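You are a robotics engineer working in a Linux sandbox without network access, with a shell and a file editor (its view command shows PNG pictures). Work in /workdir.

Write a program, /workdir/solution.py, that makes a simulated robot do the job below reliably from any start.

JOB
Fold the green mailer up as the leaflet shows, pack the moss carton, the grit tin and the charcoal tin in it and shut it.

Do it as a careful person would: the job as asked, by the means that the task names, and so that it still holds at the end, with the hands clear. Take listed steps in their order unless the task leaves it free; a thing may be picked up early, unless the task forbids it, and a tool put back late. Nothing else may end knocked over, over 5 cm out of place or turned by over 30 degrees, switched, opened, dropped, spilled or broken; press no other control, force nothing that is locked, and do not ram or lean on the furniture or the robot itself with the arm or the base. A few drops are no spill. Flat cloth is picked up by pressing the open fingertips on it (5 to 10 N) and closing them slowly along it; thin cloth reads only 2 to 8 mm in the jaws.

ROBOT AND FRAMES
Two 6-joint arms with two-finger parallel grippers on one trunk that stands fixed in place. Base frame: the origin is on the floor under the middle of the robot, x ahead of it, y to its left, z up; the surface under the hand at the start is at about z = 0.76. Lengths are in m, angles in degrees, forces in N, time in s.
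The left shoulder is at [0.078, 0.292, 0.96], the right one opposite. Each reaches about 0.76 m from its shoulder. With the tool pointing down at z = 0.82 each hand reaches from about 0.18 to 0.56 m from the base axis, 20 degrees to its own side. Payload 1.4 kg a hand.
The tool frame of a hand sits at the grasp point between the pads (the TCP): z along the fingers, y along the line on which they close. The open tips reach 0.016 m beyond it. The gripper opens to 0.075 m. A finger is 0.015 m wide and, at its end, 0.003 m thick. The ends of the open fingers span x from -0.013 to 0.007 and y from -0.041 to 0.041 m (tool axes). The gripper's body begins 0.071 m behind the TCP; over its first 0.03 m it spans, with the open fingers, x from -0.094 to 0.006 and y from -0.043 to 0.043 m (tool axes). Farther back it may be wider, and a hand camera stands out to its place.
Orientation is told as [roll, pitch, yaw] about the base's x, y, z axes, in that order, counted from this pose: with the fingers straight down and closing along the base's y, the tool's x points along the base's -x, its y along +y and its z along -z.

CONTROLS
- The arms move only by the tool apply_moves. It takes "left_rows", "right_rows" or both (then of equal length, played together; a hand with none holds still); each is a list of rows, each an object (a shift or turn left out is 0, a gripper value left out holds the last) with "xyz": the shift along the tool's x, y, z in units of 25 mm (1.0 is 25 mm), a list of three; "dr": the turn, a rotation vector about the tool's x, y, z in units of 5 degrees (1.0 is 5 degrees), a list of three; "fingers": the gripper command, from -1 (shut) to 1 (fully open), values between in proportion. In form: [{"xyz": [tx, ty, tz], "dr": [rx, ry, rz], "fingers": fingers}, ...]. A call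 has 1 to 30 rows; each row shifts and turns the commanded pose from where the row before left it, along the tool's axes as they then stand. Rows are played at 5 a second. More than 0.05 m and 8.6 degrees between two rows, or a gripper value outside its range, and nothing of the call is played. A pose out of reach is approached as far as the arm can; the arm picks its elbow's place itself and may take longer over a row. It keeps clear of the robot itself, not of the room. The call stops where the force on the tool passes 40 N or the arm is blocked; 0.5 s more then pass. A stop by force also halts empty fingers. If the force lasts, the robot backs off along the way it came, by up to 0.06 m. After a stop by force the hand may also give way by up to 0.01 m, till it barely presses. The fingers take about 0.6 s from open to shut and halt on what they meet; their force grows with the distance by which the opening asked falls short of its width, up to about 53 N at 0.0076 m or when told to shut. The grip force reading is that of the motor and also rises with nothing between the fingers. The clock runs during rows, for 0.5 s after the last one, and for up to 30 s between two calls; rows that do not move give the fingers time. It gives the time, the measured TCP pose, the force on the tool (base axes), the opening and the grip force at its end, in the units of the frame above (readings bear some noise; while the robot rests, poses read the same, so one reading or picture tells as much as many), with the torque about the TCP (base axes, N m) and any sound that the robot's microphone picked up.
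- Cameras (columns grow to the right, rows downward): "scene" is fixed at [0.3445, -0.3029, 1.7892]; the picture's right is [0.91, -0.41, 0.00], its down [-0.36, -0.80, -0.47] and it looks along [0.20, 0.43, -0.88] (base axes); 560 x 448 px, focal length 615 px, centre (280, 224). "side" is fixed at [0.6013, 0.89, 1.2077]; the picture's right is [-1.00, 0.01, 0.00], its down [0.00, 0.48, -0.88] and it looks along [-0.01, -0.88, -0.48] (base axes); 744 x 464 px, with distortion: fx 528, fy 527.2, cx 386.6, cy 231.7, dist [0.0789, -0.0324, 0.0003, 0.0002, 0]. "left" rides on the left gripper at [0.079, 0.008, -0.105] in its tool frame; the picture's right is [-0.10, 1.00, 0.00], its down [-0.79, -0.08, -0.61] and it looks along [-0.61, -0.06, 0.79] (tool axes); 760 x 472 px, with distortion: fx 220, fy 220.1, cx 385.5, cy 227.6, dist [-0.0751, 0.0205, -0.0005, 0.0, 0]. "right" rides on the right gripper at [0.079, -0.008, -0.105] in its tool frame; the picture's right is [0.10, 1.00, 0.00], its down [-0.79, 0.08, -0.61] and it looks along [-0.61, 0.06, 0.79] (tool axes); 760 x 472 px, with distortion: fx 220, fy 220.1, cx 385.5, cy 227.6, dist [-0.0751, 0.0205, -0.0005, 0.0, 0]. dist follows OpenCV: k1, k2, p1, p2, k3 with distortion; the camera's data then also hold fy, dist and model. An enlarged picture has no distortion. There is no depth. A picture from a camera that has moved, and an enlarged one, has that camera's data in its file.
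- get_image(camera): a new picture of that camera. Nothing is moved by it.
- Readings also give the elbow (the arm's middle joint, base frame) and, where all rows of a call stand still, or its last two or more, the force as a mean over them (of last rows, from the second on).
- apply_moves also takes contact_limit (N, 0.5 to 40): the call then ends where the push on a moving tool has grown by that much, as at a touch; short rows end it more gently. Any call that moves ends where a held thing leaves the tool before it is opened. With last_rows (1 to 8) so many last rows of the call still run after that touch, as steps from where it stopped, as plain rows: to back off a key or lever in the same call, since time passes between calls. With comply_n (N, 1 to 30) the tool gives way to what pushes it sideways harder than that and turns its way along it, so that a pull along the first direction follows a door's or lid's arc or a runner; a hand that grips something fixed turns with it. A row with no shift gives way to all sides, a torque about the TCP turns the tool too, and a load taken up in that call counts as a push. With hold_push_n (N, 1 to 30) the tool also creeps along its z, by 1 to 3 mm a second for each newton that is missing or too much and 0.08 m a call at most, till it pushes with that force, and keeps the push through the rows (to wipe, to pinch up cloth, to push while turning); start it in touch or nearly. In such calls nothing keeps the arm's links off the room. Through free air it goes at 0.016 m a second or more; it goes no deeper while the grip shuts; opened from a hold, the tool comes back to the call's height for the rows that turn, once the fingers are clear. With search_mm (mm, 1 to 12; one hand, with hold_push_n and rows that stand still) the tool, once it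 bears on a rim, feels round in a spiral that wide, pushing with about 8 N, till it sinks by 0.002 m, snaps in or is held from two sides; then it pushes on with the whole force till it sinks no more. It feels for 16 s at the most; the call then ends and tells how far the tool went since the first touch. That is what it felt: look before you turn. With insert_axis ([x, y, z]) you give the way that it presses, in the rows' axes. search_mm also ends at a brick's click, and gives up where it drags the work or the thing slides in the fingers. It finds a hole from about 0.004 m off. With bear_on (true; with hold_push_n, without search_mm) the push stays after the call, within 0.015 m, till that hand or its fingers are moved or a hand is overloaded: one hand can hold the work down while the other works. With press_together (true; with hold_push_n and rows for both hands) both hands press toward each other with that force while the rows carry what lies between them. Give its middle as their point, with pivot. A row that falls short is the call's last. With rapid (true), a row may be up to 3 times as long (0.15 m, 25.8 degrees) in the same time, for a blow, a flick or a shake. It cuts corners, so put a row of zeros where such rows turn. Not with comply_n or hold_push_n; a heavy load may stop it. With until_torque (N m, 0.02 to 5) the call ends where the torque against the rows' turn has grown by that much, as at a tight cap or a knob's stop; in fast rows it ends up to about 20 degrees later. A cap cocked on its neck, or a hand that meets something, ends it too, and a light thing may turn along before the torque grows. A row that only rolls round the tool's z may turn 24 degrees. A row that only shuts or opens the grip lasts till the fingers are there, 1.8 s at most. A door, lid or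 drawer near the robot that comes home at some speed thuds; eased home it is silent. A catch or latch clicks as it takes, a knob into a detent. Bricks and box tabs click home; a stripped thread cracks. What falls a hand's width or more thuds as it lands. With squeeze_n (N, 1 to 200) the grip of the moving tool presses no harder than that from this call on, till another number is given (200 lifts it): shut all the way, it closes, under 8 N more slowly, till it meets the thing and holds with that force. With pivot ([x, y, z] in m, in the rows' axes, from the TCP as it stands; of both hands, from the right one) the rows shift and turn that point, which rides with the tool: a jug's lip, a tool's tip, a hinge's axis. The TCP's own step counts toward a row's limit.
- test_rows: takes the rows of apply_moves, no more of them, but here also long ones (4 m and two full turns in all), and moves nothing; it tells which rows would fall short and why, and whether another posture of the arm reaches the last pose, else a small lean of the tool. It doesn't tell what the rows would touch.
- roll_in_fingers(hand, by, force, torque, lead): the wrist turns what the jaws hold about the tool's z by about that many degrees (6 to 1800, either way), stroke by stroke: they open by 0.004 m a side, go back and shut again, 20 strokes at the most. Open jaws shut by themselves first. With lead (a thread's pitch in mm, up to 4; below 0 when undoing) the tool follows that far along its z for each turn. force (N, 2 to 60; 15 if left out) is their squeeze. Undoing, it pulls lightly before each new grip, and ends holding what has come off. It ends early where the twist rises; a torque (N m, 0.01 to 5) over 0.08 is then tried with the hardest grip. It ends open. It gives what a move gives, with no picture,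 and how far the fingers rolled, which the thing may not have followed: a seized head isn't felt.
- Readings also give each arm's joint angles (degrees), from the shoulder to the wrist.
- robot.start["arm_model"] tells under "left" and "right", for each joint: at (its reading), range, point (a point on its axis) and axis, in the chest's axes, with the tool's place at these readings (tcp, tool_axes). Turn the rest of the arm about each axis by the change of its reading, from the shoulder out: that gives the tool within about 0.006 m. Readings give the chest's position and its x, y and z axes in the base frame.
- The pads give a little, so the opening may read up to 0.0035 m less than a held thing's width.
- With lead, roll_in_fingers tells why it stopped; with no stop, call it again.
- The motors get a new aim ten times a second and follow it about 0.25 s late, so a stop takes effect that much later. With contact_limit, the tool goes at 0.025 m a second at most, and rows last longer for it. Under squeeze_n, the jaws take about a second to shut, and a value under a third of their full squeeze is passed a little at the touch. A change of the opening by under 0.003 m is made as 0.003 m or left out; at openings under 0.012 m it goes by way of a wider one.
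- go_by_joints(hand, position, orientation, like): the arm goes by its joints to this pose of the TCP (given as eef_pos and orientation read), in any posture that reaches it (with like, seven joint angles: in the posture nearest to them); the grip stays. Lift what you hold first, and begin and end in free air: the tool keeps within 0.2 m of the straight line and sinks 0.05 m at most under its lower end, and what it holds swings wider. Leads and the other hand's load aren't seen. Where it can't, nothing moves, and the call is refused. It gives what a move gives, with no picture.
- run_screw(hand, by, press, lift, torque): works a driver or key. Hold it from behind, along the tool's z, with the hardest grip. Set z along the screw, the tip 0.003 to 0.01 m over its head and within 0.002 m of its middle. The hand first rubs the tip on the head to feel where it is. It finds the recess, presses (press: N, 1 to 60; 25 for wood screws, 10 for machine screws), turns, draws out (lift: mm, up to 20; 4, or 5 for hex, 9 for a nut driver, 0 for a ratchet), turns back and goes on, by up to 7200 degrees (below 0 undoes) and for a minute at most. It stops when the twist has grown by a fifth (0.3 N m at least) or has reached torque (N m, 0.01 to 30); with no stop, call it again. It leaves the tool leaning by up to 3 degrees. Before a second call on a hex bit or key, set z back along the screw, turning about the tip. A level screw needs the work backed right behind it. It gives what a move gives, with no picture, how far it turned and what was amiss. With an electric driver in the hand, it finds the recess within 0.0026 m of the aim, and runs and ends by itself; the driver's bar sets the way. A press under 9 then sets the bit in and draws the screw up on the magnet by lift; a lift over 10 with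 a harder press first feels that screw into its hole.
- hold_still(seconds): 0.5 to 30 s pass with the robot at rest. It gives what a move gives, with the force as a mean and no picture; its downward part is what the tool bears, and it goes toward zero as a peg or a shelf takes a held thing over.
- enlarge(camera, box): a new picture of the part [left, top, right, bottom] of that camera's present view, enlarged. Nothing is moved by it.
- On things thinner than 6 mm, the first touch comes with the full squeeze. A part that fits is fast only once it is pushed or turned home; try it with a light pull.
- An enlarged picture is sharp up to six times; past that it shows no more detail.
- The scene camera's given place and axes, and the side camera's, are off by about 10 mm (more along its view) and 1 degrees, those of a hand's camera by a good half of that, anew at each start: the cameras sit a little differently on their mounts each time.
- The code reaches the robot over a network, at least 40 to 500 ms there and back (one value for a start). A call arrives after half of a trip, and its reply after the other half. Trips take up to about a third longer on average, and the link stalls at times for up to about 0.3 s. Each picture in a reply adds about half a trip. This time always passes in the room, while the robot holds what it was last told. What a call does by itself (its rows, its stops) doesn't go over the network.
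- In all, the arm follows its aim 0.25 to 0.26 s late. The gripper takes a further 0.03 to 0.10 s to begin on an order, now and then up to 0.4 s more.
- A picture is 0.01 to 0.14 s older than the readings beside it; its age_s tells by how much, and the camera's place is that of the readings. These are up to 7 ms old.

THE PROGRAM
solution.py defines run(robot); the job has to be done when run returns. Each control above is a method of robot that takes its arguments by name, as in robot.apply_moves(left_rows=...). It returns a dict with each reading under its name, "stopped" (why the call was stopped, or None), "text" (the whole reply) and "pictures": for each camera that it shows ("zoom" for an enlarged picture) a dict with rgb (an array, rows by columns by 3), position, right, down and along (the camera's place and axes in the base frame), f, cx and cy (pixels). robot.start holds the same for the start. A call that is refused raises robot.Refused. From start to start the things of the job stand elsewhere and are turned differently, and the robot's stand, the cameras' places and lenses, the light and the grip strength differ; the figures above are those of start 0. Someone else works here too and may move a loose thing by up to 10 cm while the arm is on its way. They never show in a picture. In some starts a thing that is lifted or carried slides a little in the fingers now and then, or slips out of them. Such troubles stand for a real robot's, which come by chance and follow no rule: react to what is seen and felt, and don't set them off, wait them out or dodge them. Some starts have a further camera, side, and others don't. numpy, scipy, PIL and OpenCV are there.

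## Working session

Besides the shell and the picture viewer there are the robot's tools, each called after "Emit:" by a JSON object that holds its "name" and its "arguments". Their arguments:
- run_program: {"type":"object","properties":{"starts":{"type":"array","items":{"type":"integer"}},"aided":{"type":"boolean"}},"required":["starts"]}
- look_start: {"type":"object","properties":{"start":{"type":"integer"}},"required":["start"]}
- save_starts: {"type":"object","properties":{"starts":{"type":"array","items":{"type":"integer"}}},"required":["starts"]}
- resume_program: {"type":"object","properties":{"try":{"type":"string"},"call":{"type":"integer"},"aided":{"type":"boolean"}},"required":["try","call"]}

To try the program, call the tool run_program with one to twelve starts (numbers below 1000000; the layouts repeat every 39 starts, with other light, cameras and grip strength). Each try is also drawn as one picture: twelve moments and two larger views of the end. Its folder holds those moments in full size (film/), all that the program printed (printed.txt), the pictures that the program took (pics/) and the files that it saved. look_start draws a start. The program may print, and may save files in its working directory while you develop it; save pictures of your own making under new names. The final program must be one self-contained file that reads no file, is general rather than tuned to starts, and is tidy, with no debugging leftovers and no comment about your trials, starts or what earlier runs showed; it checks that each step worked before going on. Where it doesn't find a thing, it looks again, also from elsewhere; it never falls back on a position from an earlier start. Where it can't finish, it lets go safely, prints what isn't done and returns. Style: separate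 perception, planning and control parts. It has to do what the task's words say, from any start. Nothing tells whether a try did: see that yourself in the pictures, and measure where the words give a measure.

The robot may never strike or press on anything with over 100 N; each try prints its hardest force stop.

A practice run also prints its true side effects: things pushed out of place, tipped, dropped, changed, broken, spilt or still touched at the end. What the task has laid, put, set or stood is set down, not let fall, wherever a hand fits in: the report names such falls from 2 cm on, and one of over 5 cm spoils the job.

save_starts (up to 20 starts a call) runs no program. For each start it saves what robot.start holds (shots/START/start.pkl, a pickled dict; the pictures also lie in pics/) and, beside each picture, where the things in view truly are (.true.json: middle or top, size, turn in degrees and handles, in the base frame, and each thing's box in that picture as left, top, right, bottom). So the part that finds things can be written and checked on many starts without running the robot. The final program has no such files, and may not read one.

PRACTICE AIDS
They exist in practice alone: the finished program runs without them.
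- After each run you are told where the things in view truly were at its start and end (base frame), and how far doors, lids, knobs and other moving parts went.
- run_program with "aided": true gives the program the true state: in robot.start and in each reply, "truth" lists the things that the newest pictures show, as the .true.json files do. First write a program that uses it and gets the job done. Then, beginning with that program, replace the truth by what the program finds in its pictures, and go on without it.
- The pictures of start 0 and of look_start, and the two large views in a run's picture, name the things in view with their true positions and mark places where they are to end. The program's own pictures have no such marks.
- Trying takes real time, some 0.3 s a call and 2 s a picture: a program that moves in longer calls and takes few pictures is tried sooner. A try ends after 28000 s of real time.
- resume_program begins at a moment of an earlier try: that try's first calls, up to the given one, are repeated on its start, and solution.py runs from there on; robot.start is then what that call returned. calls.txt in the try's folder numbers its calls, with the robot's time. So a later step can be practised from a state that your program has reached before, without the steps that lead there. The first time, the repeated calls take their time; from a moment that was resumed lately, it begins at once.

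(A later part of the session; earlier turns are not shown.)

```bash
cd /workdir; grep -n "def raise_side" -A28 src_059/e_job.py | cut -c1-170; for s in 4 7 9 20; do echo "-- $s"; grep -A24 "== raise the right side" runs/064_start$s/log.txt | grep -B0 "LOOK" | head -1 | cut -c1-170; grep -B1 "== raise the right side" runs/064_start$s/log.txt | head -1| cut -c1-170; done
```

```text
265:    def raise_side(self, hand):
266-        side = SIDE[hand]
267-        roll = self.rolled(side, 13, 110 if hand == 'right' else 95)
268-        lifted = self.mailer.moved(roll @ self.mailer.pose)
269-        work = self.choose(hand, [heave_ways(self.mailer, lifted, hand, u) for u in (0, -10, 10)],
270-                           postures(self.mailer.pose, around(10, 30), around(-side * 50, 10, 5), around(0, 30, 15)))
271-        self.approach(work)
272-        self.tilt(roll)
273-        self.hands.follow(work.part(0, 2))
274-        self.tilt(np.eye(4))
275-        self.bear_down()
276-        self.hands.follow(work.part(2))
277-        self.mailer = work.ways[-1].mailer
278-
279-    def ear_hold(self, hand):
280-        return self.options(hand, [ear_grip_ways(self.mailer, hand)], postures(self.mailer.pose, around(40, 15, 5), either(0), either(0)))
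281-
282-    def roll_over(self, hand):
283-        ears = {f'{hand} {part} ear': 90 for part in ('front', 'back')}
284-        work = self.options(hand, [roll_over_ways(self.mailer.folded(ears), hand)], postures(self.mailer.pose, either(44), either(0), either(0)))[0]
285-        self.approach(work)
286-        self.hands.follow(work.part(0, 8))
287-        if hand == 'right':
288-            self.let_go()
289-            self.look()
290-            self.hold_wall(self.choose('left', [ear_grip_ways(self.mailer, 'left')], postures(self.mailer.pose, around(40, 15, 5), either(0), either(0))), 2)
291-            self.bear_down(8)
292-        self.look()
293-        work = Stroke(hand, roll_over_ways(self.mailer, hand), work.rotation)
-- 4
230 512s LOOK ag0.82 [440  36] 2 e1.3/-0.3 mv3  FR=90 BA=66 lfe=77 lbe=78 rfe=77 rbe=79 ro=32(11) rt=5(57) ri=3
218 482s LOOK ag0.88 [438  35] 1 e0.4/-0.6 mv0  FR=90 BA=65? lfe=78 lbe=78 rfe=72 rbe=79 rt=3
-- 7
244 414s LOOK ag0.76 [447  83] -0 e0.7/-0.3 mv3  FR=90 BA=67 lfe=77 lbe=73 rfe=79 rbe=72 ro=30(9) rt=6(59) ri=7(3)
232 390s LOOK ag0.90 [446  80] -1 e1.1/0.2 mv0  FR=90 BA=66? lfe=77 lbe=73 rfe=71 rbe=73 ri=3
-- 9
232 378s LOOK ag0.88 [442  92] -1 e0.7/0.2 mv0  FR=90 BA=65? lfe=78 lbe=71 rfe=74 rbe=75
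-- 20
228 386s LOOK ag0.85 [435 100] 2 e0.7/0.1 mv2  FR=90 BA=65 lfe=80 lbe=75 rfe=84 rbe=77 ro=37 rt=4
216 364s LOOK ag0.89 [434  99] 2 e0.9/-0.1 mv0  FR=90 BA=64? lfe=81 lbe=75 rfe=73 rbe=78 ri=3
```

```bash
cd /workdir; ./lg 064_start20 216 262 | cut -c1-190; grep -l "raise_side\|heave" runs/0[45]*/log.txt
```

```text
216 364s LOOK ag0.89 [434 99] 2 e0.9/-0.1 mv0 FR=90 BA=64? lfe=81 lbe=75 rfe=73 rbe=78 ri=3
== raise the right side wall 216 364s
217 tilt l [-58 45 37] e[0 -1 1] P[0.3 -0.3 -1.7] op 2.5
219 tilt l [-58 45 37] e[2 1 0] P[-0.3 -0.0 1.0] op 2.5
220 raise_side r [0 -194 -61] e[2 -2 3] P[0.1 1.3 -0.7] op 0.0
221 tilt l [-58 45 37] e[0 1 2] P[0.2 -0.3 -1.2] op 2.5
222 bear_down l [-58 45 37] e[0 2 2] P[-0.2 -0.6 -14] op 2.5
223 raise_side r [0 -175 55] e[0 1 -3] P[-0.0 -0.5 0.3] op 0.0
224 tilt l [-56 45 37] e[2 1 4] P[0.3 -1.1 -2.4] op 2.5
225 bear_down l [-56 45 37] e[3 2 2] P[-0.4 -0.5 -13] op 2.5
228 386s LOOK ag0.85 [435 100] 2 e0.7/0.1 mv2 FR=90 BA=65 lfe=80 lbe=75 rfe=84 rbe=77 ro=37 rt=4
== lock the right inner wall 228 386s
231 roll_over r [20 -56 70] e[1 -1 4] P[0.7 0.4 -3.9] op 41.7 | box [-0.6 -0.2] 0 FR=89 BA=65 lfe=80 lbe=76 rfe=90 rbe=98 ro=90 rt=63 ri=31
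232 let_go l [-56 45 37] e[1 1 1] P[-0.1 -0.3 -0.3] op 2.5
234 let_go l [-55 45 87] e[-2 2 -3] P[-0.2 0.4 1.8] op 32.5
237 402s LOOK ag0.89 [435 100] 2 e0.6/0.2 mv0 FR=90 BA=65 lfe=80 lbe=75 rfe=90 rbe=91(98) ro=90 rt=64 ri=31
241 406s LOOK ag0.83 [435 100] 2 e0.9/0.2 mv0 FR=88 BA=65 lfe=80? lbe=76 rfe=90 rbe=92(98) ro=90 rt=66(63) ri=29(32)
242 grip l [42 99 47] e[0 1 3] P[0.2 -0.1 -0.9] op 32.5
244 run l [21 91 35] e[5 -1 7] P[0.3 0.0 -0.7] op 2.0
245 bear_down l [21 91 35] e[6 -2 8] P[0.4 0.2 -9] op 2.2
248 415s LOOK ag0.72 [442 101] 3 e1.1/-0.4 mv8 TILT1 FR=86? BA=91? lfe=80 lbe=88 rfe=92 rbe=91 ro=92(87) rt=69 ri=30(33) rw=0(-3)
250 roll_over r [20 -72 22] e[8 1 12] P[1.1 -0.8 -3.4] op 27.7 | box [-1.5 0.1] 1 lfe=80 lbe=89 rfe=89 rbe=89 ro=88 rt=77 ri=81
252 latch r [20 -90 16] e[7 1 14] P[0.6 0.6 -1.8] op 8.7 | box [-0.5 0] 1 lfe=80 lbe=89 rfe=90 rbe=90 ro=90 rt=70 ri=110
255 latch r [-39 -89 70] e[4 1 8] P[0.4 0.7 -2.2] op 12.6 | box [-0.5 0] 1 lfe=80 lbe=89 rfe=90 rbe=90 ro=90 rt=69 ri=108
257 latch r [-39 -89 70] e[4 4 3] P[0.0 0.1 -18] op 12.9 | box [-0.5 0] 1 BA=91 lfe=80 lbe=89 rfe=90 rbe=90 ro=90 rt=70 ri=107
261 latch r [-39 -89 70] e[4 4 2] P[0.0 0.1 -25] op 12.9 | box [-0.4 1] 1 BA=91 lfe=80 lbe=89 rfe=90 rbe=90 ro=90 rt=70 ri=107
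runs/041_start22/log.txt
runs/044_start22/log.txt
```

```bash
cd /workdir; for r in 041 044 052 053 054; do echo "-- $r"; grep -v "KEY\|TXT" runs/${r}_start22/log.txt | grep -i "raise_side\|roll_over\|latch\|right_side\|== " | head -22 | cut -c1-200 | sed 's/  */ /g'; done | head -75; grep -n "def right_side\|turn_front\|def .*side" -A3 src_059/e_job.py | head -50
```

```text
-- 041
== raise_back 69 167s
== overbend 102 236s
== left_ears 114 270s
== right_ears 147 318s
== right_side 174 356s
== right_over 210 404s
FAILED Trouble('no click') ['right_over', 'roll_over']
-- 044
== right_side 174 356s
== right_over 186 380s
== left_side 232 445s
FAILED Trouble('the left hand cannot get at the mailer') ['left_side', 'raise_side', 'choose', 'options']
-- 052
== right_side 174 356s
== right_over 186 379s
== left_side 221 435s
== left_over 243 461s
FAILED Bump('stopped in row 2 (left hand): the held thing left the tool; the commanded pose is now the measured one') ['left_over', 'roll_over', 'grip', 'play']
-- 053
== right_side 174 356s
== right_over 186 380s
FAILED Trouble('no click') ['right_over', 'roll_over']
-- 054
== right_side 174 356s
== right_over 186 379s
== left_side 218 433s
== left_over 240 459s
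== pack 280 513s
170:    def rolled(self, side, angle, pivot):
171-        """The motion that raises one side of the mailer."""
172-        return hinge(self.mailer.at(0, -side * pivot), self.mailer.along(X), side * angle)
173-
--
180:    def side_holds(self, hand, later=()):
181-        side = SIDE[hand]
182-        return self.options(hand, [press_ways(self.mailer, (u, side * v), 16, later) for u in (-15, 5) for v in (150, 180)],
183-                            postures(self.mailer.pose, around(10, 30, 15), around(-side * 30, 20), around(0, 90, 30)))
--
265:    def raise_side(self, hand):
266-        side = SIDE[hand]
267-        roll = self.rolled(side, 13, 110 if hand == 'right' else 95)
268-        lifted = self.mailer.moved(roll @ self.mailer.pose)
--
325:    def right_side(self):
326-        self.turn_wall(87)
327-        self.raise_side('right')
328-        self.turn_wall(90)
--
337:    def left_side(self):
338-        self.look()
339-        start, goal = self.mailer.pose, self.planner.room.work_place(self.mailer, 0)
340-        moves = [blend(start, goal, share) @ inverse(start) for share in np.linspace(0.25, 1, 4)]
--
389:    def sideways(self, hand, spins=(-90, 90)):
390-        return postures(self.mailer.pose, around(0, 10), around(-SIDE[hand] * 68, 16, 4), either(*spins))
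391-
392-    def curl(self, hand, peak=160):
```

```bash
cd /workdir; ./lg 054_start22 170 275 | cut -c1-175 | head -64
```

```text
== right_side 174 356s
175 l [-58. 45. 37.] e[0 -1 2] P[0.9 -1.4 -3.8] op 2.5
177 l [-58. 45. 37.] e[0 -1 0] P[-0.2 0.7 4.1] op 2.5
178 r [0. -194. -61.] e[0 -1 -2] P[0.2 0.6 -0.2] op 0.0
179 l [-58. 45. 37.] e[0 0 3] P[0.1 -0.4 -1.3] op 2.5
180 l [-58. 45. 37.] e[2 0 3] P[-0.2 -0.9 -14] op 2.5
181 r [0. -175. 55.] e[-1 3 3] P[-0.3 -1.4 0.7] op 0.0
182 l [-56. 45. 37.] e[2 -2 4] P[-0.3 0.6 1.9] op 2.5
183 l [-56. 45. 37.] e[3 -2 3] P[-0.6 0.3 -11] op 2.5
186 379s LOOK [412. 75.] 9 tilt 0 FR=89 BA=64 lfe=77 lbe=76 rfe=84 rbe=75 ro=41 ?LI,TU,li,lw,rw
== right_over 186 379s
188 r [20. -56. 70.] e[0 1 2] P[0.7 0.1 -4.4] op 44.0
189 l [-56. 45. 37.] e[2 -2 3] P[-0.1 0.1 0.6] op 2.5
191 l [-55. 45. 87.] e[-2 -1 -1] P[-0.1 1.0 2.6] op 32.5
194 394s LOOK [412. 75.] 9 tilt 0 FR=89 BA=64 lfe=77 lbe=76 rfe=90 rbe=98 ro=90 rt=62 ri=34 ?TU,lo,lt,li,lw
196 l [42. 98. 47.] e[0 -1 5] P[0.6 -0.4 -2.4] op 32.5
198 l [21. 91. 35.] e[2 -2 5] P[0.8 -0.1 -0.8] op 2.0
199 l [21. 91. 35.] e[3 -3 6] P[1.4 -0.2 -10] op 2.0
202 407s LOOK [414. 75.] 8 tilt 0 FR=89 BA=92 lfe=77 lbe=90 rfe=89 rbe=89 ro=86 rt=70 ri=36 ?LI,TU,li
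203 r [20. -72. 22.] e[5 1 8] P[1.9 -0.9 -4.6] op 27.5
204 over tip [25.3 -70.9 29.2] P[1.9 -0.9 -4.6] op 27.5 g 0.6 box [0. 0.] 0 FR=89 BA=92 rfe=89 rbe=90 ro=89 rt=76 ri=85 tab 64.9
205 r [20. -90. 16.] e[4 2 10] P[1.4 0.4 -3.1] op 8.5
206 pinch tip [24.5 -88. 26] P[1.4 0.4 -3.1] op 8.5 g 54.9 box [0.1 1] 1 FR=89 BA=91 rfe=90 rbe=90 ro=90 rt=74 ri=106 tab 86.9
208 r [-39. -91. 70.] e[2 1 2] P[0.2 0.2 -1.3] op 12.5
209 r [-39. -91. 70.] e[2 2 3] P[-0.2 -0.6 -19] op 12.5
210 load tip [22.8 -87.6 20.2] P[2.0 -0.8 -15] op 12.5 g 0.1 box [0.1 1] 1 FR=89 BA=91 rfe=90 rbe=90 ro=90 rt=82 ri=98 tab 85.7
211 r [-39. -91. 70.] e[2 2 2] P[-1.2 -1.1 -25] op 12.5
212 press tip [22.1 -88.5 19.2] P[1.9 -1.4 -20] op 12.5 g 0.2 box [0.1 1] 1 FR=89 BA=91 rfe=90 rbe=90 ro=90 rt=90 ri=90 tab 86.9
213 r [20. -90. 16.] e[0 2 -1] P[0.2 -0.2 -0.5] op 29.5
214 r [20. -90. 86.] e[-2 1 -5] P[-0.2 -0.2 0.5] op 29.5
215 l [21. 91. 35.] e[2 -2 5] P[2.0 -0.5 -3.3] op 2.0
217 l [18. 91. 84.] e[-3 0 -1] P[1.7 -0.3 -2.4] op 32.0
== left_side 218 433s
222 433s LOOK [413. 76.] 8 tilt 0 FR=88 BA=91 lfe=77 lbe=76 rfe=90 rbe=90 ro=90 rt=89 ri=90 ?lfe,lo,lt,li,lw
224 r [0. -90. 32.] e[2 0 3] P[0.3 0.2 -1.0] op 39.5
226 r [-0. -90. 32.] e[2 4 1] P[1.7 -0.1 -3.2] op 8.8
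230 442s LOOK [409. -49.] 0 tilt 0 FR=88 BA=91 lfe=77 lbe=76 rfe=90 rbe=90 ro=90 rt=89 ri=91 ?TU,lbe,lo,lt,li,lw
232 r [-0. -90. 32.] e[1 3 1] P[0.0 0.2 0.3] op 8.8
233 l [0. 194. -58.] e[1 1 4] P[-0.2 -0.1 -0.4] op 0.0
234 r [-0. -90. 32.] e[0 1 1] P[0.1 -0.2 -0.2] op 8.8
235 r [-0. -90. 32.] e[0 2 3] P[1.6 -0.3 -16] op 8.8
236 l [-0. 175. 55.] e[-3 -1 -3] P[-0.3 1.0 0.8] op 0.0
240 459s LOOK [410. -54.] -1 tilt 0 FR=88 BA=87 lfe=82 lbe=76 lo=37 rfe=90 rbe=90 ro=90 rt=90 ri=91 ?LI,TU,lbe,lw
== left_over 240 459s
242 l [20. 56. 70.] e[-1 3 0] P[1.6 -1.2 -5] op 41.5
245 469s LOOK [410. -54.] -1 tilt 0 FR=88 BA=87 lfe=90 lbe=90 lo=90 lt=86 li=11 rfe=90 rbe=90 ro=90 rt=90 ri=91 ?LI,TU,rw
246 l [20. 72. 22.] e[5 -1 9] P[2.1 0.6 -4.6] op 27.0
247 over tip [25.2 70.9 31] P[2.1 0.6 -4.6] op 27.0 g 0.7 box [0. 0.] 0 FR=88 BA=87 lfe=90 lbe=90 lo=90 lt=99 li=59 tab 61.3
248 l [20. 90. 16.] e[4 -6 14] P[0.5 0.5 -0.6] op 20.8 ['DRIFT', 'left', array([-3.9, 6.8, 5.7])]
249 pinch tip [23.6 84. 29.7] P[0.5 0.5 -0.6] op 20.8 g 52.3 box [1. 0.] 0 FR=87 BA=87 lfe=89 lbe=89 lo=89 lt=96 li=66 tab 66.3
250 l [20. 90. 9.] e[5 -1 9] P[1.2 -1.0 -4.8] op 8.5
251 deep tip [24.9 88.9 18.3] P[1.2 -1.0 -4.8] op 8.5 g 55.0 box [1. -2.] -1 FR=87 BA=86 lfe=90 lbe=90 lo=90 lt=69 li=111 tab 87.0
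253 l [-39. 90. 70.] e[4 -3 3] P[0.1 -0.0 -0.5] op 13.0
254 l [-39. 90. 70.] e[5 -4 3] P[-1.1 0.5 -18] op 13.0
255 load tip [25.9 85.4 21.2] P[0.3 1.1 -12] op 13.0 g 3.0 box [1. -2.] -1 FR=88 BA=86 lfe=90 lbe=90 lo=90 lt=70 li=106 tab 81.9
257 shut tip [25.9 87. 21.3] P[0.4 0.9 -12] op 8.8 g 28.6 box [1. -2.] -1 FR=87 BA=87 lfe=90 lbe=90 lo=90 lt=70 li=110 tab 86.9
259 l [-39. 90. 70.] e[4 -3 3] P[-0.8 0.4 -26] op 12.5
260 press tip [24.9 86.2 21] P[1.3 1.2 -18] op 12.5 g 0.0 box [1. -2.] -1 FR=87 BA=87 lfe=90 lbe=90 lo=90 lt=70 li=108 tab 85.0
261 l [-39. 90. 70.] e[0 -1 1] P[0.6 -0.2 -0.9] op 12.7
262 l [-39. 90. 70.] e[1 -1 2] P[0.4 -0.0 -24] op 12.7
263 load tip [21.2 88.4 19.4] P[2.1 0.9 -17] op 12.7 g 0.9 box [1. -2.] 0 FR=87 BA=87 lfe=90 lbe=90 lo=90 lt=70 li=109 tab 84.9
265 shut tip [21.6 88.4 18.9] P[1.2 1.2 -15] op 8.8 g 35.3 box [1. -2.] 0 FR=87 BA=87 lfe=90 lbe=90 lo=90 lt=76 li=104 tab 86.8
267 l [-39. 90. 70.] e[1 -3 0] P[-0.2 0.6 -25] op 12.5
268 press tip [21. 86.7 17.8] P[1.8 1.4 -18] op 12.5 g 0.1 box [1. -2.] 0 FR=88 BA=89 lfe=90 lbe=90 lo=90 lt=90 li=90 tab 86.5
```

```bash
cd /workdir; ls runs/050_start22 | head; grep -n "squeeze" runs/04[1-9]*/calls.txt runs/05[0-4]*/calls.txt | wc -l; head -3 runs/050_start22/calls.txt; grep -n "squeeze_n" old/* old2/* src_059/* 2>/dev/null | cut -c1-160 | head -20; for r in 045 046 047 048 049 050 051; do echo "-- $r"; grep -v "KEY\|TXT" runs/${r}_start22/log.txt | grep "tab \|FAIL" | tail -5 | sed 's/  */ /g; s/box \[[^]]*\] *-*[0-9]*//; s/\[ /[/g' | cut -c1-170; done
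```

```text
calls.txt
ck_right_side_186.pkl
film
film.png
log.txt
looks.pkl
pics
printed.txt
solution.py
0
1 3.5 s apply_moves
2 5.2 s apply_moves
3 5.2 s get_image
old2/exp2.py:38:    H.grip('left',0,8,squeeze_n=8); peek(s,'B shut','left',pt); H.view('left',[235,130,535,330])
old2/exp2.py:41:    H.grip('left',WIDE,4,squeeze_n=200); peek(s,'B open','left',pt)
old2/exp3.py:17:    try: H.grip('left',0,6,squeeze_n=12)
old2/exp3.py:24:    H.follow(Stroke('left',[w,w.but(place=w.place+.03*Z)],work.rotation),squeeze_n=200); s.mailer=peek(s,'B end','left',pt)
src_059/e_job.py:120:        self.hands.grip(hand, 0, 6, squeeze_n=12)
src_059/e_job.py:122:        self.hands.follow(stroke.part(9), squeeze_n=200)
src_059/e_job.py:371:        self.hands.grip('right', 0, 7, squeeze_n=20)
src_059/e_job.py:378:        self.hands.grip('right', work.ways[9].opening, 3, squeeze_n=200)
-- 045
FAILED Bump('stopped in row 10 (right hand): the force on the tool passed its limit at 40 N (the readings are from after the stop); the commanded pose is now the measured
-- 046
FAILED Trouble('no click') ['right_over', 'roll_over']
-- 047
FAILED Bump('stopped in row 30 (right hand): the arm was blocked; the commanded pose is now the measured one') ['right_over', 'roll_over', 'follow', 'follow', 'play']
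-- 048
FAILED Trouble('no click') ['left_over', 'roll_over']
-- 049
FAILED Bump('stopped in row 11 (right hand): the held thing left the tool; the commanded pose is now the measured one') ['right_over', 'roll_over', 'follow', 'follow', 'p
-- 050
FAILED Bump('stopped in row 1 (left hand): the force on the tool passed its limit at 40 N (the readings are from after the stop); the commanded pose is now the measured o
-- 051
FAILED Trouble('no click') ['right_over', 'roll_over']
```

```bash
cd /workdir; ls; wc -l src/*.py
```

```text
__pycache__
a.png
a_.py
b.png
dev.py
ed.py
f1.txt
f2.txt
fake.py
fall
fall.txt
layouts.pkl
lg
lk.py
load.py
mk
mont.py
o1.txt
o2.txt
o3.txt
o4.txt
old
old2
ov.py
pics
pr
rt.py
runs
shots
sm
solution.py
src
src_059
start0
t1.py
t2.py
t4.py
t5.py
tg.py
v
vw.py
   352 src/a_geo.py
   317 src/b_per.py
   199 src/b_per2.py
   124 src/b_per3.py
   743 src/c_plan.py
   194 src/d_ctl.py
   264 src/d_work.py
   481 src/e_job.py
  2674 total
```

```bash
cd /workdir; cat src/e_job.py
```

```text
# ======================================================================================
# The job
# ======================================================================================

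Step = collections.namedtuple('Step', 'goal measure wanted needed action')


class Job(Worker):
    """The leaflet's steps, each with the measure that tells whether it has been done."""

    TRIES = 6

    def __init__(self, robot):
        super().__init__(robot)
        self.surveyed = self.goods_known = False
        self.station, self.variant, self.furthest = None, 0, 0

    def steps(self):
        do = functools.partial

        def fold(goal, name, wanted, needed, action):
            return Step(goal, lambda: self.mailer.angles[name], wanted, needed, action)

        def side(hand):
            return [fold(f'raise the {hand} side wall', f'{hand} outer', 25, 15, do(self.raise_side, hand)),
                    Step(f'lock the {hand} inner wall', lambda: hand in self.latched, 1, 1, do(self.roll_over, hand))]

        return [
            Step('find the mailer and the goods', lambda: self.surveyed, 1, 1, self.take_stock),
            fold('raise the front wall', 'front', 62, 54, self.raise_front),
            Step('set the mailer where both hands reach it', self.at_station, 1, 1, self.set_out),
            fold('lift the lid', 'back', 15, 10, self.lift_back),
            fold('raise the back wall', 'back', 55, 43, self.swing_back),
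            fold('stand the front wall upright', 'front', 81, 62, self.overbend),
            *(fold(f'turn the {name} in', name, 64, 45, do(self.turn_ear, name))
              for name in (f'{hand} {end} ear' for hand in SIDE for end in ('front', 'back'))),
            *side('right'), *side('left'),
            Step('find the goods', lambda: self.goods_known, 1, 1, self.check_goods),
            *(Step(f'pack the {name}', do(self.stowed, name), 2, 1, do(self.pack, name)) for name in GOODS),
            fold('bend the tuck flap', 'tuck', 40, 25, self.bend_tuck),
            *(fold(f'bend the {hand} wing', f'{hand} wing', 79, 68, do(self.curl_wing, hand)) for hand in ('right', 'left')),
            fold('shut the lid', 'lid', 87, 84, self.shut)]

    def work(self):
        """Always do the first step that is not done; one that is nearly done is tried twice at most."""
        steps, tries = self.steps(), collections.Counter()
        while True:
            due = [index for index, step in enumerate(steps) if step.measure() < (
                step.wanted if index >= self.furthest and tries[index] < 2 else step.needed)]
            if not due:
                return
            index, self.furthest = due[0], max(self.furthest, due[0])
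            if tries[index] >= self.TRIES:
                raise Trouble(f'could not {steps[index].goal}')
            tries[index] += self.attempt(steps[index])

    def attempt(self, step):
        """Do a step, and tidy up if it goes wrong. Returns for how much of a try that counts."""
        try:
            step.action()
            return 1
        except Trouble as trouble:
            print(f'While trying to {step.goal}: {trouble}.')
            if isinstance(trouble, NoWay) and self.station is not None:
                self.station, self.variant = None, self.variant + 1
            self.goods_known &= len(self.room.contents) == len(GOODS) and 'pack' not in step.goal
            with contextlib.suppress(Trouble):
                self.recover() if self.surveyed else self.withdraw()
            return 0.4 if isinstance(trouble, Moved) else 1

    def undone(self):
        return [step.goal for step in self.steps() if step.measure() < step.needed]

    # The blank

    def take_stock(self):
        if not self.hands.cameras:
            self.survey()
        self.look()
        self.find_goods()
        self.surveyed = True

    def lay_out(self):
        """Slide the blank to where a finger gets at its front edge."""
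        shift = self.room.prying_place(self.mailer)
        goal = self.mailer.pose[:3, 3] + shift
        for _ in range(3):
            if norm(shift) < 0.012:
                break
            self.perform(first_of(lambda hand: self.options(hand, [drag_ways(self.mailer, shift)], ANY_POSTURE), SIDE)[0])
            shift = goal - self.mailer.pose[:3, 3]
        self.release()

    def floor_holds(self, hand, later, spots, force):
        variants = [press_ways(self.mailer, (u, SIDE[hand] * v), force, later) for u, v in spots]
        return self.options(hand, variants, ANY_POSTURE, alone=True)

    def edge_options(self, hand, build, pitches, alone=False):
        return self.finger_options(hand, lambda finger: [build(self.mailer, SIDE[hand] * v, finger) for v in (28, 50)],
                                   pitches, around(0, 20, 5), alone)

    def lever(self, hands):
        """Bend the flat front wall up so far that a finger gets under it."""
        stroke = first_of(lambda peak, hand: self.edge_options(
            hand, functools.partial(lever_ways, peak=peak), either(2.5)), (32, 27), hands)[0]
        self.approach(stroke)
        self.hands.follow(stroke.part(0, 4))
        self.hands.grip(stroke.hand, 0, 7, squeeze_n=12)
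        if self.hands.width(stroke.hand) < 0.055:
            raise Trouble('the finger has slid over the edge of the front wall')
        self.hands.follow(stroke.part(4, 10), rest=4)
        self.hands.follow(stroke.part(10), squeeze_n=200)
        self.mailer = stroke.ways[-1].mailer
        self.look('front')

    def wedge_team(self, force, hand):
        works = self.edge_options(hand, wedge_ways, around(22, 3, 3), alone=True)
        spots = itertools.product((12, 24), (0, 20, 45))
        return self.planner.team(self.floor_holds(OTHER[hand], [self.mailer.folded({'front': 135})], spots, force), works)

    def raise_front(self):
        self.release()
        if self.mailer.angles['front'] < 15:
            self.lay_out()
        hands = ['left', 'right'][::1 if yaw_of(self.mailer.pose) < 25 else -1]
        for _ in range(2):
            if self.mailer.angles['front'] < 5:
                self.lever(hands)
        if self.mailer.angles['front'] < 4:
            raise Trouble('the front wall has sprung back flat')
        self.release()
        hold, work = first_of(self.wedge_team, (22, 17, 13, 10), hands)
        self.press_on('floor', hold)
        self.look()
        self.perform(work.moved(self.mailer.pose @ inverse(work.ways[0].mailer.pose)), 'front')

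    def wall_grips(self, hand, angles=(), moves=(), spots=(30, 55), slant=25):
        """Strokes that grip the front wall, turn it to angles, and make moves with the mailer."""
        variants = [front_grip_ways(self.mailer, SIDE[hand] * v, angles) for v in spots]
        return self.options(hand, [carrying(ways, moves) for ways in variants],
                            postures(self.mailer.pose, either(0), around(-SIDE[hand] * slant, 30, 5), either(-90, 90)))

    def at_station(self):
        return self.station is not None and (self.hold is not None or self.mailer.distance(self.station) < 0.06)

    def set_out(self):
        """Take the mailer by its front wall and slide it to a good place."""
        self.release()
        station = self.room.work_place(self.mailer, 0 if self.latched else 12, self.variant)
        for _ in range(2):
            if self.mailer.distance(station) > 0.015:
                moves = slide(self.mailer.pose, station)
                self.grip('carry', first_of(lambda hand: self.wall_grips(hand, moves=moves), ('right', 'left'))[0], len(moves))
                self.let_go()
                self.look()
        self.station = station

    # Back wall, front wall and ears

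    def lid_postures(self):
        return postures(self.mailer.pose, around(15, 30), around(-54, 12, 4), around(0, 30))

    def lift_back(self):
        """Tip the blank so that the left hand gets astride the lid, then lift the lid against a held floor."""
        self.release()
        flat, roll = self.mailer, rolled(self.mailer, 'left', 11, 130)
        slip = [lid_way(flat, 0, out=out).but(mailer=flat.moved(roll @ flat.pose)) for out in (42, -4)]
        works = self.options('left', [slip + lift_ways(flat)], self.lid_postures(), alone=True)
        spots = ((20, 20), (20, 45), (-10, 20), (20, 65), (-10, 65), (-25, 65))
        press, work = self.planner.team(self.floor_holds('right', [flat.folded({'back': 84})], spots, 15), works)
        self.grip('front', self.planner.team(self.wall_grips('right', moves=[roll]), [work.part(0, 2)])[0])
        self.approach(work)
        self.tilt(roll)
        self.hands.follow(work.part(0, 2))
        self.tilt()
        self.let_go()
        self.mailer = flat
        self.go('right', press.poses[0], 0)
        self.hands.follow(press.part(1, 4))
        self.hold = Hold('floor', press, press.ways[3])
        self.look()
        self.worked.update(['back', 'lid'])
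        self.hands.run(work.along(*lift_ways(flat.moved(self.mailer.pose))))
        self.mailer = self.mailer.folded({'back': 30})
        self.let_go()
        self.look('back')

    def side_holds(self):
        """Strokes that press the right side wall on the table, clear of the front and back walls as they swing."""
        later = [self.mailer.folded({name: angle}) for name, angle in (
            ('back', 100), ('back', 135), ('front', 110), ('front', 140), ('front', 165))]
        variants = [press_ways(self.mailer, (u, -v), 16, later) for u in (-15, 5) for v in (150, 180)]
        return self.options('right', variants, postures(
            self.mailer.pose, around(10, 30, 15), around(30, 20), around(0, 90, 30)), alone=True)

    def hold_side(self):
        if not self.holds('side', 'right'):
            if self.hold is not None:
                self.release()
            self.press_on('side', self.side_holds()[0])
            self.look()

    def swing_back(self):
        self.hold_side()
        work = first_of(lambda peak: self.options('left', [swing_ways(self.mailer, peak)], self.lid_postures()), (134, 128, 122))[0]
        self.perform(work, 'back')

    def overbend(self):
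        self.hold_side()
        variants = [fold_ways(self.mailer, 'front', (-110, v), 162, sag=0.012, dwell=12) for v in (25, -25)]
        self.perform(self.options('left', variants, ANY_POSTURE)[0], 'front', 'left front ear', 'right front ear')

    def hold_upright(self, hand):
        """Grip the front wall, hold it upright and press the mailer on the table by it."""
        if not self.holds('upright', hand):
            self.release()
            moves = [rolled(self.mailer, 'right', 13, 110)] if hand == 'left' else []
            self.grip('upright', self.wall_grips(hand, (90,), moves, (45, 30), 32)[0], 1)
            self.bear_down()
            self.look()

    def turn_ear(self, name):
        hand = name.split()[0]
        self.hold_upright(OTHER[hand])
        choices = postures(self.mailer.pose, around(18, 30, 6), around(-SIDE[hand] * 32, 18, 6), around(SIDE[hand] * 65, 48, 12))
        self.perform(self.options(hand, [ear_ways(self.mailer, name)], choices)[0], name, *['back'] * ('back' in name))

    # Side walls

    def hold_right_wall(self):
        """Grip the finished right wall, and slide the mailer by it to where the left hand has room."""
        if not self.holds('wall', 'right'):
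            self.release()
            station = self.room.work_place(self.mailer, 0, self.variant)
            moves = slide(self.mailer.pose, station)
            moves.append(moves[-1] @ rolled(self.mailer, 'left', 13, 95))
            variants = [side_grip_ways(self.mailer, 'right', u) for u in (0, -10, 10, 20)]
            grips = self.options('right', [carrying(ways, moves) for ways in variants],
                                 postures(self.mailer.pose, around(45, 15, 5), either(0), either(0)))
            self.grip('wall', grips[0], len(moves) - 1)
            self.station = station
            self.look()

    def raise_side(self, hand):
        """Tip the mailer so that a hand gets under its side, and swing the outer wall up."""
        if hand == 'right':
            self.hold_upright('left')
            self.turn_front(87)
        else:
            self.hold_right_wall()
        roll = rolled(self.mailer, hand, 13, 110 if hand == 'right' else 95)
        lifted = self.mailer.moved(roll @ self.mailer.pose)
        work = self.options(hand, [heave_ways(self.mailer, lifted, hand, u) for u in (0, -10, 10)], postures(
            self.mailer.pose, around(10, 30), around(-SIDE[hand] * 50, 10, 5), around(0, 30, 15)))[0]
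        self.approach(work)
        self.tilt(roll)
        self.hands.follow(work.part(0, 2))
        self.tilt()
        self.bear_down()
        self.worked.update(side_parts(hand))
        self.hands.follow(work.part(2))
        self.mailer = self.mailer.folded({f'{hand} outer': 40})
        if hand == 'right':
            self.turn_front(90)
            self.bear_down()
        self.look(f'{hand} outer')

    def hold_back_ear(self):
        """Stand the back wall upright by its left ear, so that the right inner wall passes the ears."""
        choices = postures(self.mailer.pose, around(40, 15, 5), either(0), either(0))
        self.grip('ear', self.options('left', [ear_grip_ways(self.mailer, 'left')], choices)[0], 2)
        self.bear_down(8)

    def roll_over(self, hand):
        if hand == 'right':
            self.hold_upright('left')
        else:
            self.hold_right_wall()
            self.bear_down()
        ears = {f'{hand} {end} ear': 90 for end in ('front', 'back')}
        work = self.options(hand, [roll_over_ways(self.mailer.folded(ears), hand)],
                            postures(self.mailer.pose, either(44), either(0), either(0)))[0]
        self.approach(work)
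        self.hands.follow(work.part(0, 8))
        self.mailer = self.mailer.folded(ears | {f'{hand} outer': 88, f'{hand} top': 65, f'{hand} inner': 35})
        if hand == 'right':
            self.let_go()
            self.look()
            self.hold_back_ear()
        self.look()
        work = work.along(*roll_over_ways(self.mailer, hand))
        self.hands.follow(work.part(8, -1))
        clicks = self.latch(work.part(-1))
        self.hands.follow(work.along(above(work.ways[-1], 0.07, opening=0.03, speed=0.08)))
        if clicks:
            self.latched.add(hand)
            self.mailer = self.mailer.folded(dict.fromkeys(side_parts(hand), 90) | {'front': 89, 'back': 90})
            self.release()
        else:
            raise Trouble('the tabs have not clicked into their slots')

    def latch(self, pinch):
        """Pinch a rolled wall and press on it with the palm till both tabs click. Returns the clicks heard."""
        hands, hand, way, before = self.hands, pinch.hand, pinch.ways[0], self.hands.clicks
        hands.follow(pinch, rest=4)
        if hands.width(hand) > 0.0115:
            deep = above(way, -0.007, swing=turn(self.mailer.along(Y), 14))
            hands.follow(pinch.along(way.but(opening=0.04), deep.but(opening=0.04), deep), rest=4)
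        low = way.but(place=carry(pinch.poses[0], PALM) + 0.001 * Z, point=PALM, opening=0.0125, speed=0.06)
        hands.grip(hand, low.opening, 2)
        hands.follow(pinch.along(low.but(speed=GENTLE)), rest=0)
        for force in (18, 23, 12, 20, 15, 23):
            hands.follow(pinch.along(low.but(push=-force * Z)))
            if hands.clicks < before + 2:
                hands.grip(hand, 0.006, 4)
                hands.grip(hand, low.opening, 2)
            hands.follow(pinch.along(low.but(push=-25 * Z)))
            if hands.clicks >= before + 2:
                break
            hands.follow(pinch.along(low.but(speed=0.08)))
        hands.follow(pinch.along(low.but(speed=0.12, opening=0.016), way.but(opening=0.03)))
        return hands.clicks - before

    # Packing

    def check_goods(self):
        self.release()
        self.find_goods()
        self.goods_known = True

    def stowed(self, name):
        """2 if a good is in its berth, 1 if it is elsewhere in the mailer, else 0."""
        return 1 + in_berth(name, self.room.contents[name]) if name in self.room.contents else 0

    def grasps(self, hand, variants):
        """The best stroke for each tilt of the tool against a good."""
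        other = self.hands.balls(OTHER[hand])
        strokes = ranked([stroke for ways in variants for stroke in self.planner.strokes(hand, ways, GRASPS, other)])
        return {stroke.rotation.tobytes(): stroke for stroke in strokes[::-1]}

    def picks(self, hand, name, pose, build=pick_ways):
        return self.grasps(hand, [build(self.mailer, name, pose @ frame(turn(Z, spin)))
                                  for spin in range(0, 360, 20 if name in ROUND else 180)])

    def plan_packing(self, hand, name):
        """Strokes that pick a good up and stow it, or else set it down where it can be picked up so."""
        headings = -SIDE[hand] * np.arange(25, 56, 5) if name in ROUND else [0]
        stows = self.grasps(hand, [stow_ways(self.mailer, name, heading) for heading in headings])
        picks = first_of(lambda roll: self.picks(hand, name, self.room.poses(self.mailer)[name],
                                                 functools.partial(pick_ways, roll=roll)), (0, 7, -7, 14, -14))
        with contextlib.suppress(NoWay):
            return *matching(picks, stows), True
        for spot in itertools.islice(self.room.free_spots(name, self.mailer), 40):
            with contextlib.suppress(NoWay):
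                matching(self.picks(hand, name, spot), stows)
                return *matching(picks, self.picks(hand, name, spot, set_down_ways)), False
        raise NoWay(f'the {name} is out of reach')

    def pack(self, name):
        self.release()
        pick, put, stowing = first_of(lambda hand: self.plan_packing(hand, name), ('right', 'left'))
        pick = self.pick_up(name, pick)
        try:
            self.hands.follow(pick.part(2).but(opening=0))
            self.put_down(name, put, stowing)
        except Trouble:
            if self.hands.laden and self.hands.width(pick.hand) > 0.03:
                self.put_down(name, pick.along(*put_ways(*[pick.ways[1].but(opening=GOODS[name][1])] * 2, 0.05)), False)
            raise
        finally:
            self.hands.laden = False
        self.check_goods()

    def pick_up(self, name, pick):
        """Look at a good from just above it and grip it. Returns the stroke as it was corrected."""
        hand, planned = pick.hand, self.room.poses(self.mailer)[name]
        self.go(hand, pick.poses[0], pick.ways[0].opening, rest=2)
        pose, sureness = locate_good([self.hands.view(hand)], name, planned, self.room, self.mailer)
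        shift = (pose - planned)[:3, 3]
        if sureness < 0.15 or norm(shift) > 0.016 or abs(wrap(yaw_of(pose) - yaw_of(planned), 180)) > 15:
            raise Moved(f'the {name} has been moved')
        pick = pick.moved(frame(place=shift))
        self.hands.follow(pick.part(0, 2))
        self.hands.grip(hand, 0, 7, squeeze_n=20)
        if abs(self.hands.width(hand) - GOODS[name][1]) > 0.008:
            raise Trouble(f'the fingers have missed the {name}')
        self.hands.laden = True
        self.room.note(name, None, self.mailer)
        return pick

    def put_down(self, name, put, stowing):
        hand = put.hand
        for _ in range(3):
            self.go(hand, put.poses[0], 0, load=0.03)
            planned = self.mailer.pose
            if stowing:
                self.look()
                put = put.moved(self.mailer.pose @ inverse(planned))
            if self.mailer.distance(planned) < 0.009:
                break
        if self.hands.width(hand) < 0.03:
            raise Trouble(f'the {name} has slipped out of the fingers')
        self.hands.follow(put.part(0, 3).but(opening=0))
        self.hands.follow(put.part(3, 5).but(opening=0))
        self.hands.laden = False
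        self.hands.grip(hand, put.ways[5].opening, 3, squeeze_n=200)
        self.room.note(name, frame(put.ways[4].swing, put.ways[4].place - GRASP_HEIGHT), self.mailer)
        self.hands.follow(put.part(6))

    # Closing

    def hold_rim(self, hand, works):
        """Press the mailer down by its front wall, clear of the other hand's work; returns the best stroke for that."""
        if self.holds('rim', hand):
            with contextlib.suppress(NoWay):
                return works()[0]
        self.release()
        grips = self.wall_grips(hand, spots=(20, 10, 30, 42), slant=35)
        self.grip('rim', self.planner.team(grips, works(alone=True))[0])
        self.bear_down()
        self.look()
        return works()[0]

    def tuck_options(self, alone=False):
        variants = [twist_ways(self.mailer, v, give, peak)
                    for give, peak in ((18, 110), (22, 108), (22, 102)) for v in (-40, -10)]
        choices = postures(self.mailer.pose, either(0), around(30, 30, 5), either(-90, 90))
        return self.options('right', variants, choices, alone)

    def wing_options(self, hand, alone=False):
        return self.finger_options(hand, lambda finger: [curl_ways(self.mailer, hand, finger, 160)],
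                                   around(0, 10), around(-SIDE[hand] * 68, 16, 4), alone)

    def bend_tuck(self):
        work = self.hold_rim('left', self.tuck_options)
        self.approach(work)
        self.hands.follow(work.part(0, 2))
        self.hands.grip('right', 0)
        if self.hands.width('right') < 0.0008:
            raise Trouble('the fingers have missed the tuck flap')
        self.worked.update(['tuck', 'lid'])
        self.hands.follow(work.part(2, 9), rest=6)
        self.hands.follow(work.part(9, 11))
        self.hands.grip('right', work.ways[-1].opening, 3)
        self.hands.follow(work.part(12))
        self.mailer = work.ways[-1].mailer
        self.look('lid', 'tuck')

    def curl_wing(self, hand):
        work = self.hold_rim(OTHER[hand], functools.partial(self.wing_options, hand))
        self.approach(work)
        self.worked.add(f'{hand} wing')
        self.hands.follow(work.part(0, 6))
        self.hands.follow(work.part(6, 10), rest=8)
        self.hands.follow(work.part(10))
        self.mailer = work.ways[-1].mailer
        self.look(f'{hand} wing')

    def shut(self):
        self.release()
        work = first_of(lambda hand: self.finger_options(
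            hand, lambda finger: [shut_ways(self.mailer, finger, SIDE[hand] * v) for v in (10, 35)],
            either(0), around(-SIDE[hand] * 20, 20, 5)), ('right', 'left'))[0]
        self.approach(work)
        for index in range(len(work.ways)):
            self.hands.follow(work.part(index, index + 1), rest=1 if index < len(work.ways) - 3 else 3)
        self.mailer = work.ways[-1].mailer
        self.withdraw()
        self.look('lid', 'tuck')


def run(robot):
    job = Job(robot)
    try:
        job.work()
    except Trouble as trouble:
        print(f'Giving up: {trouble}. Not done: {"; ".join(job.undone())}.')
    with contextlib.suppress(Trouble):
        job.release()
```

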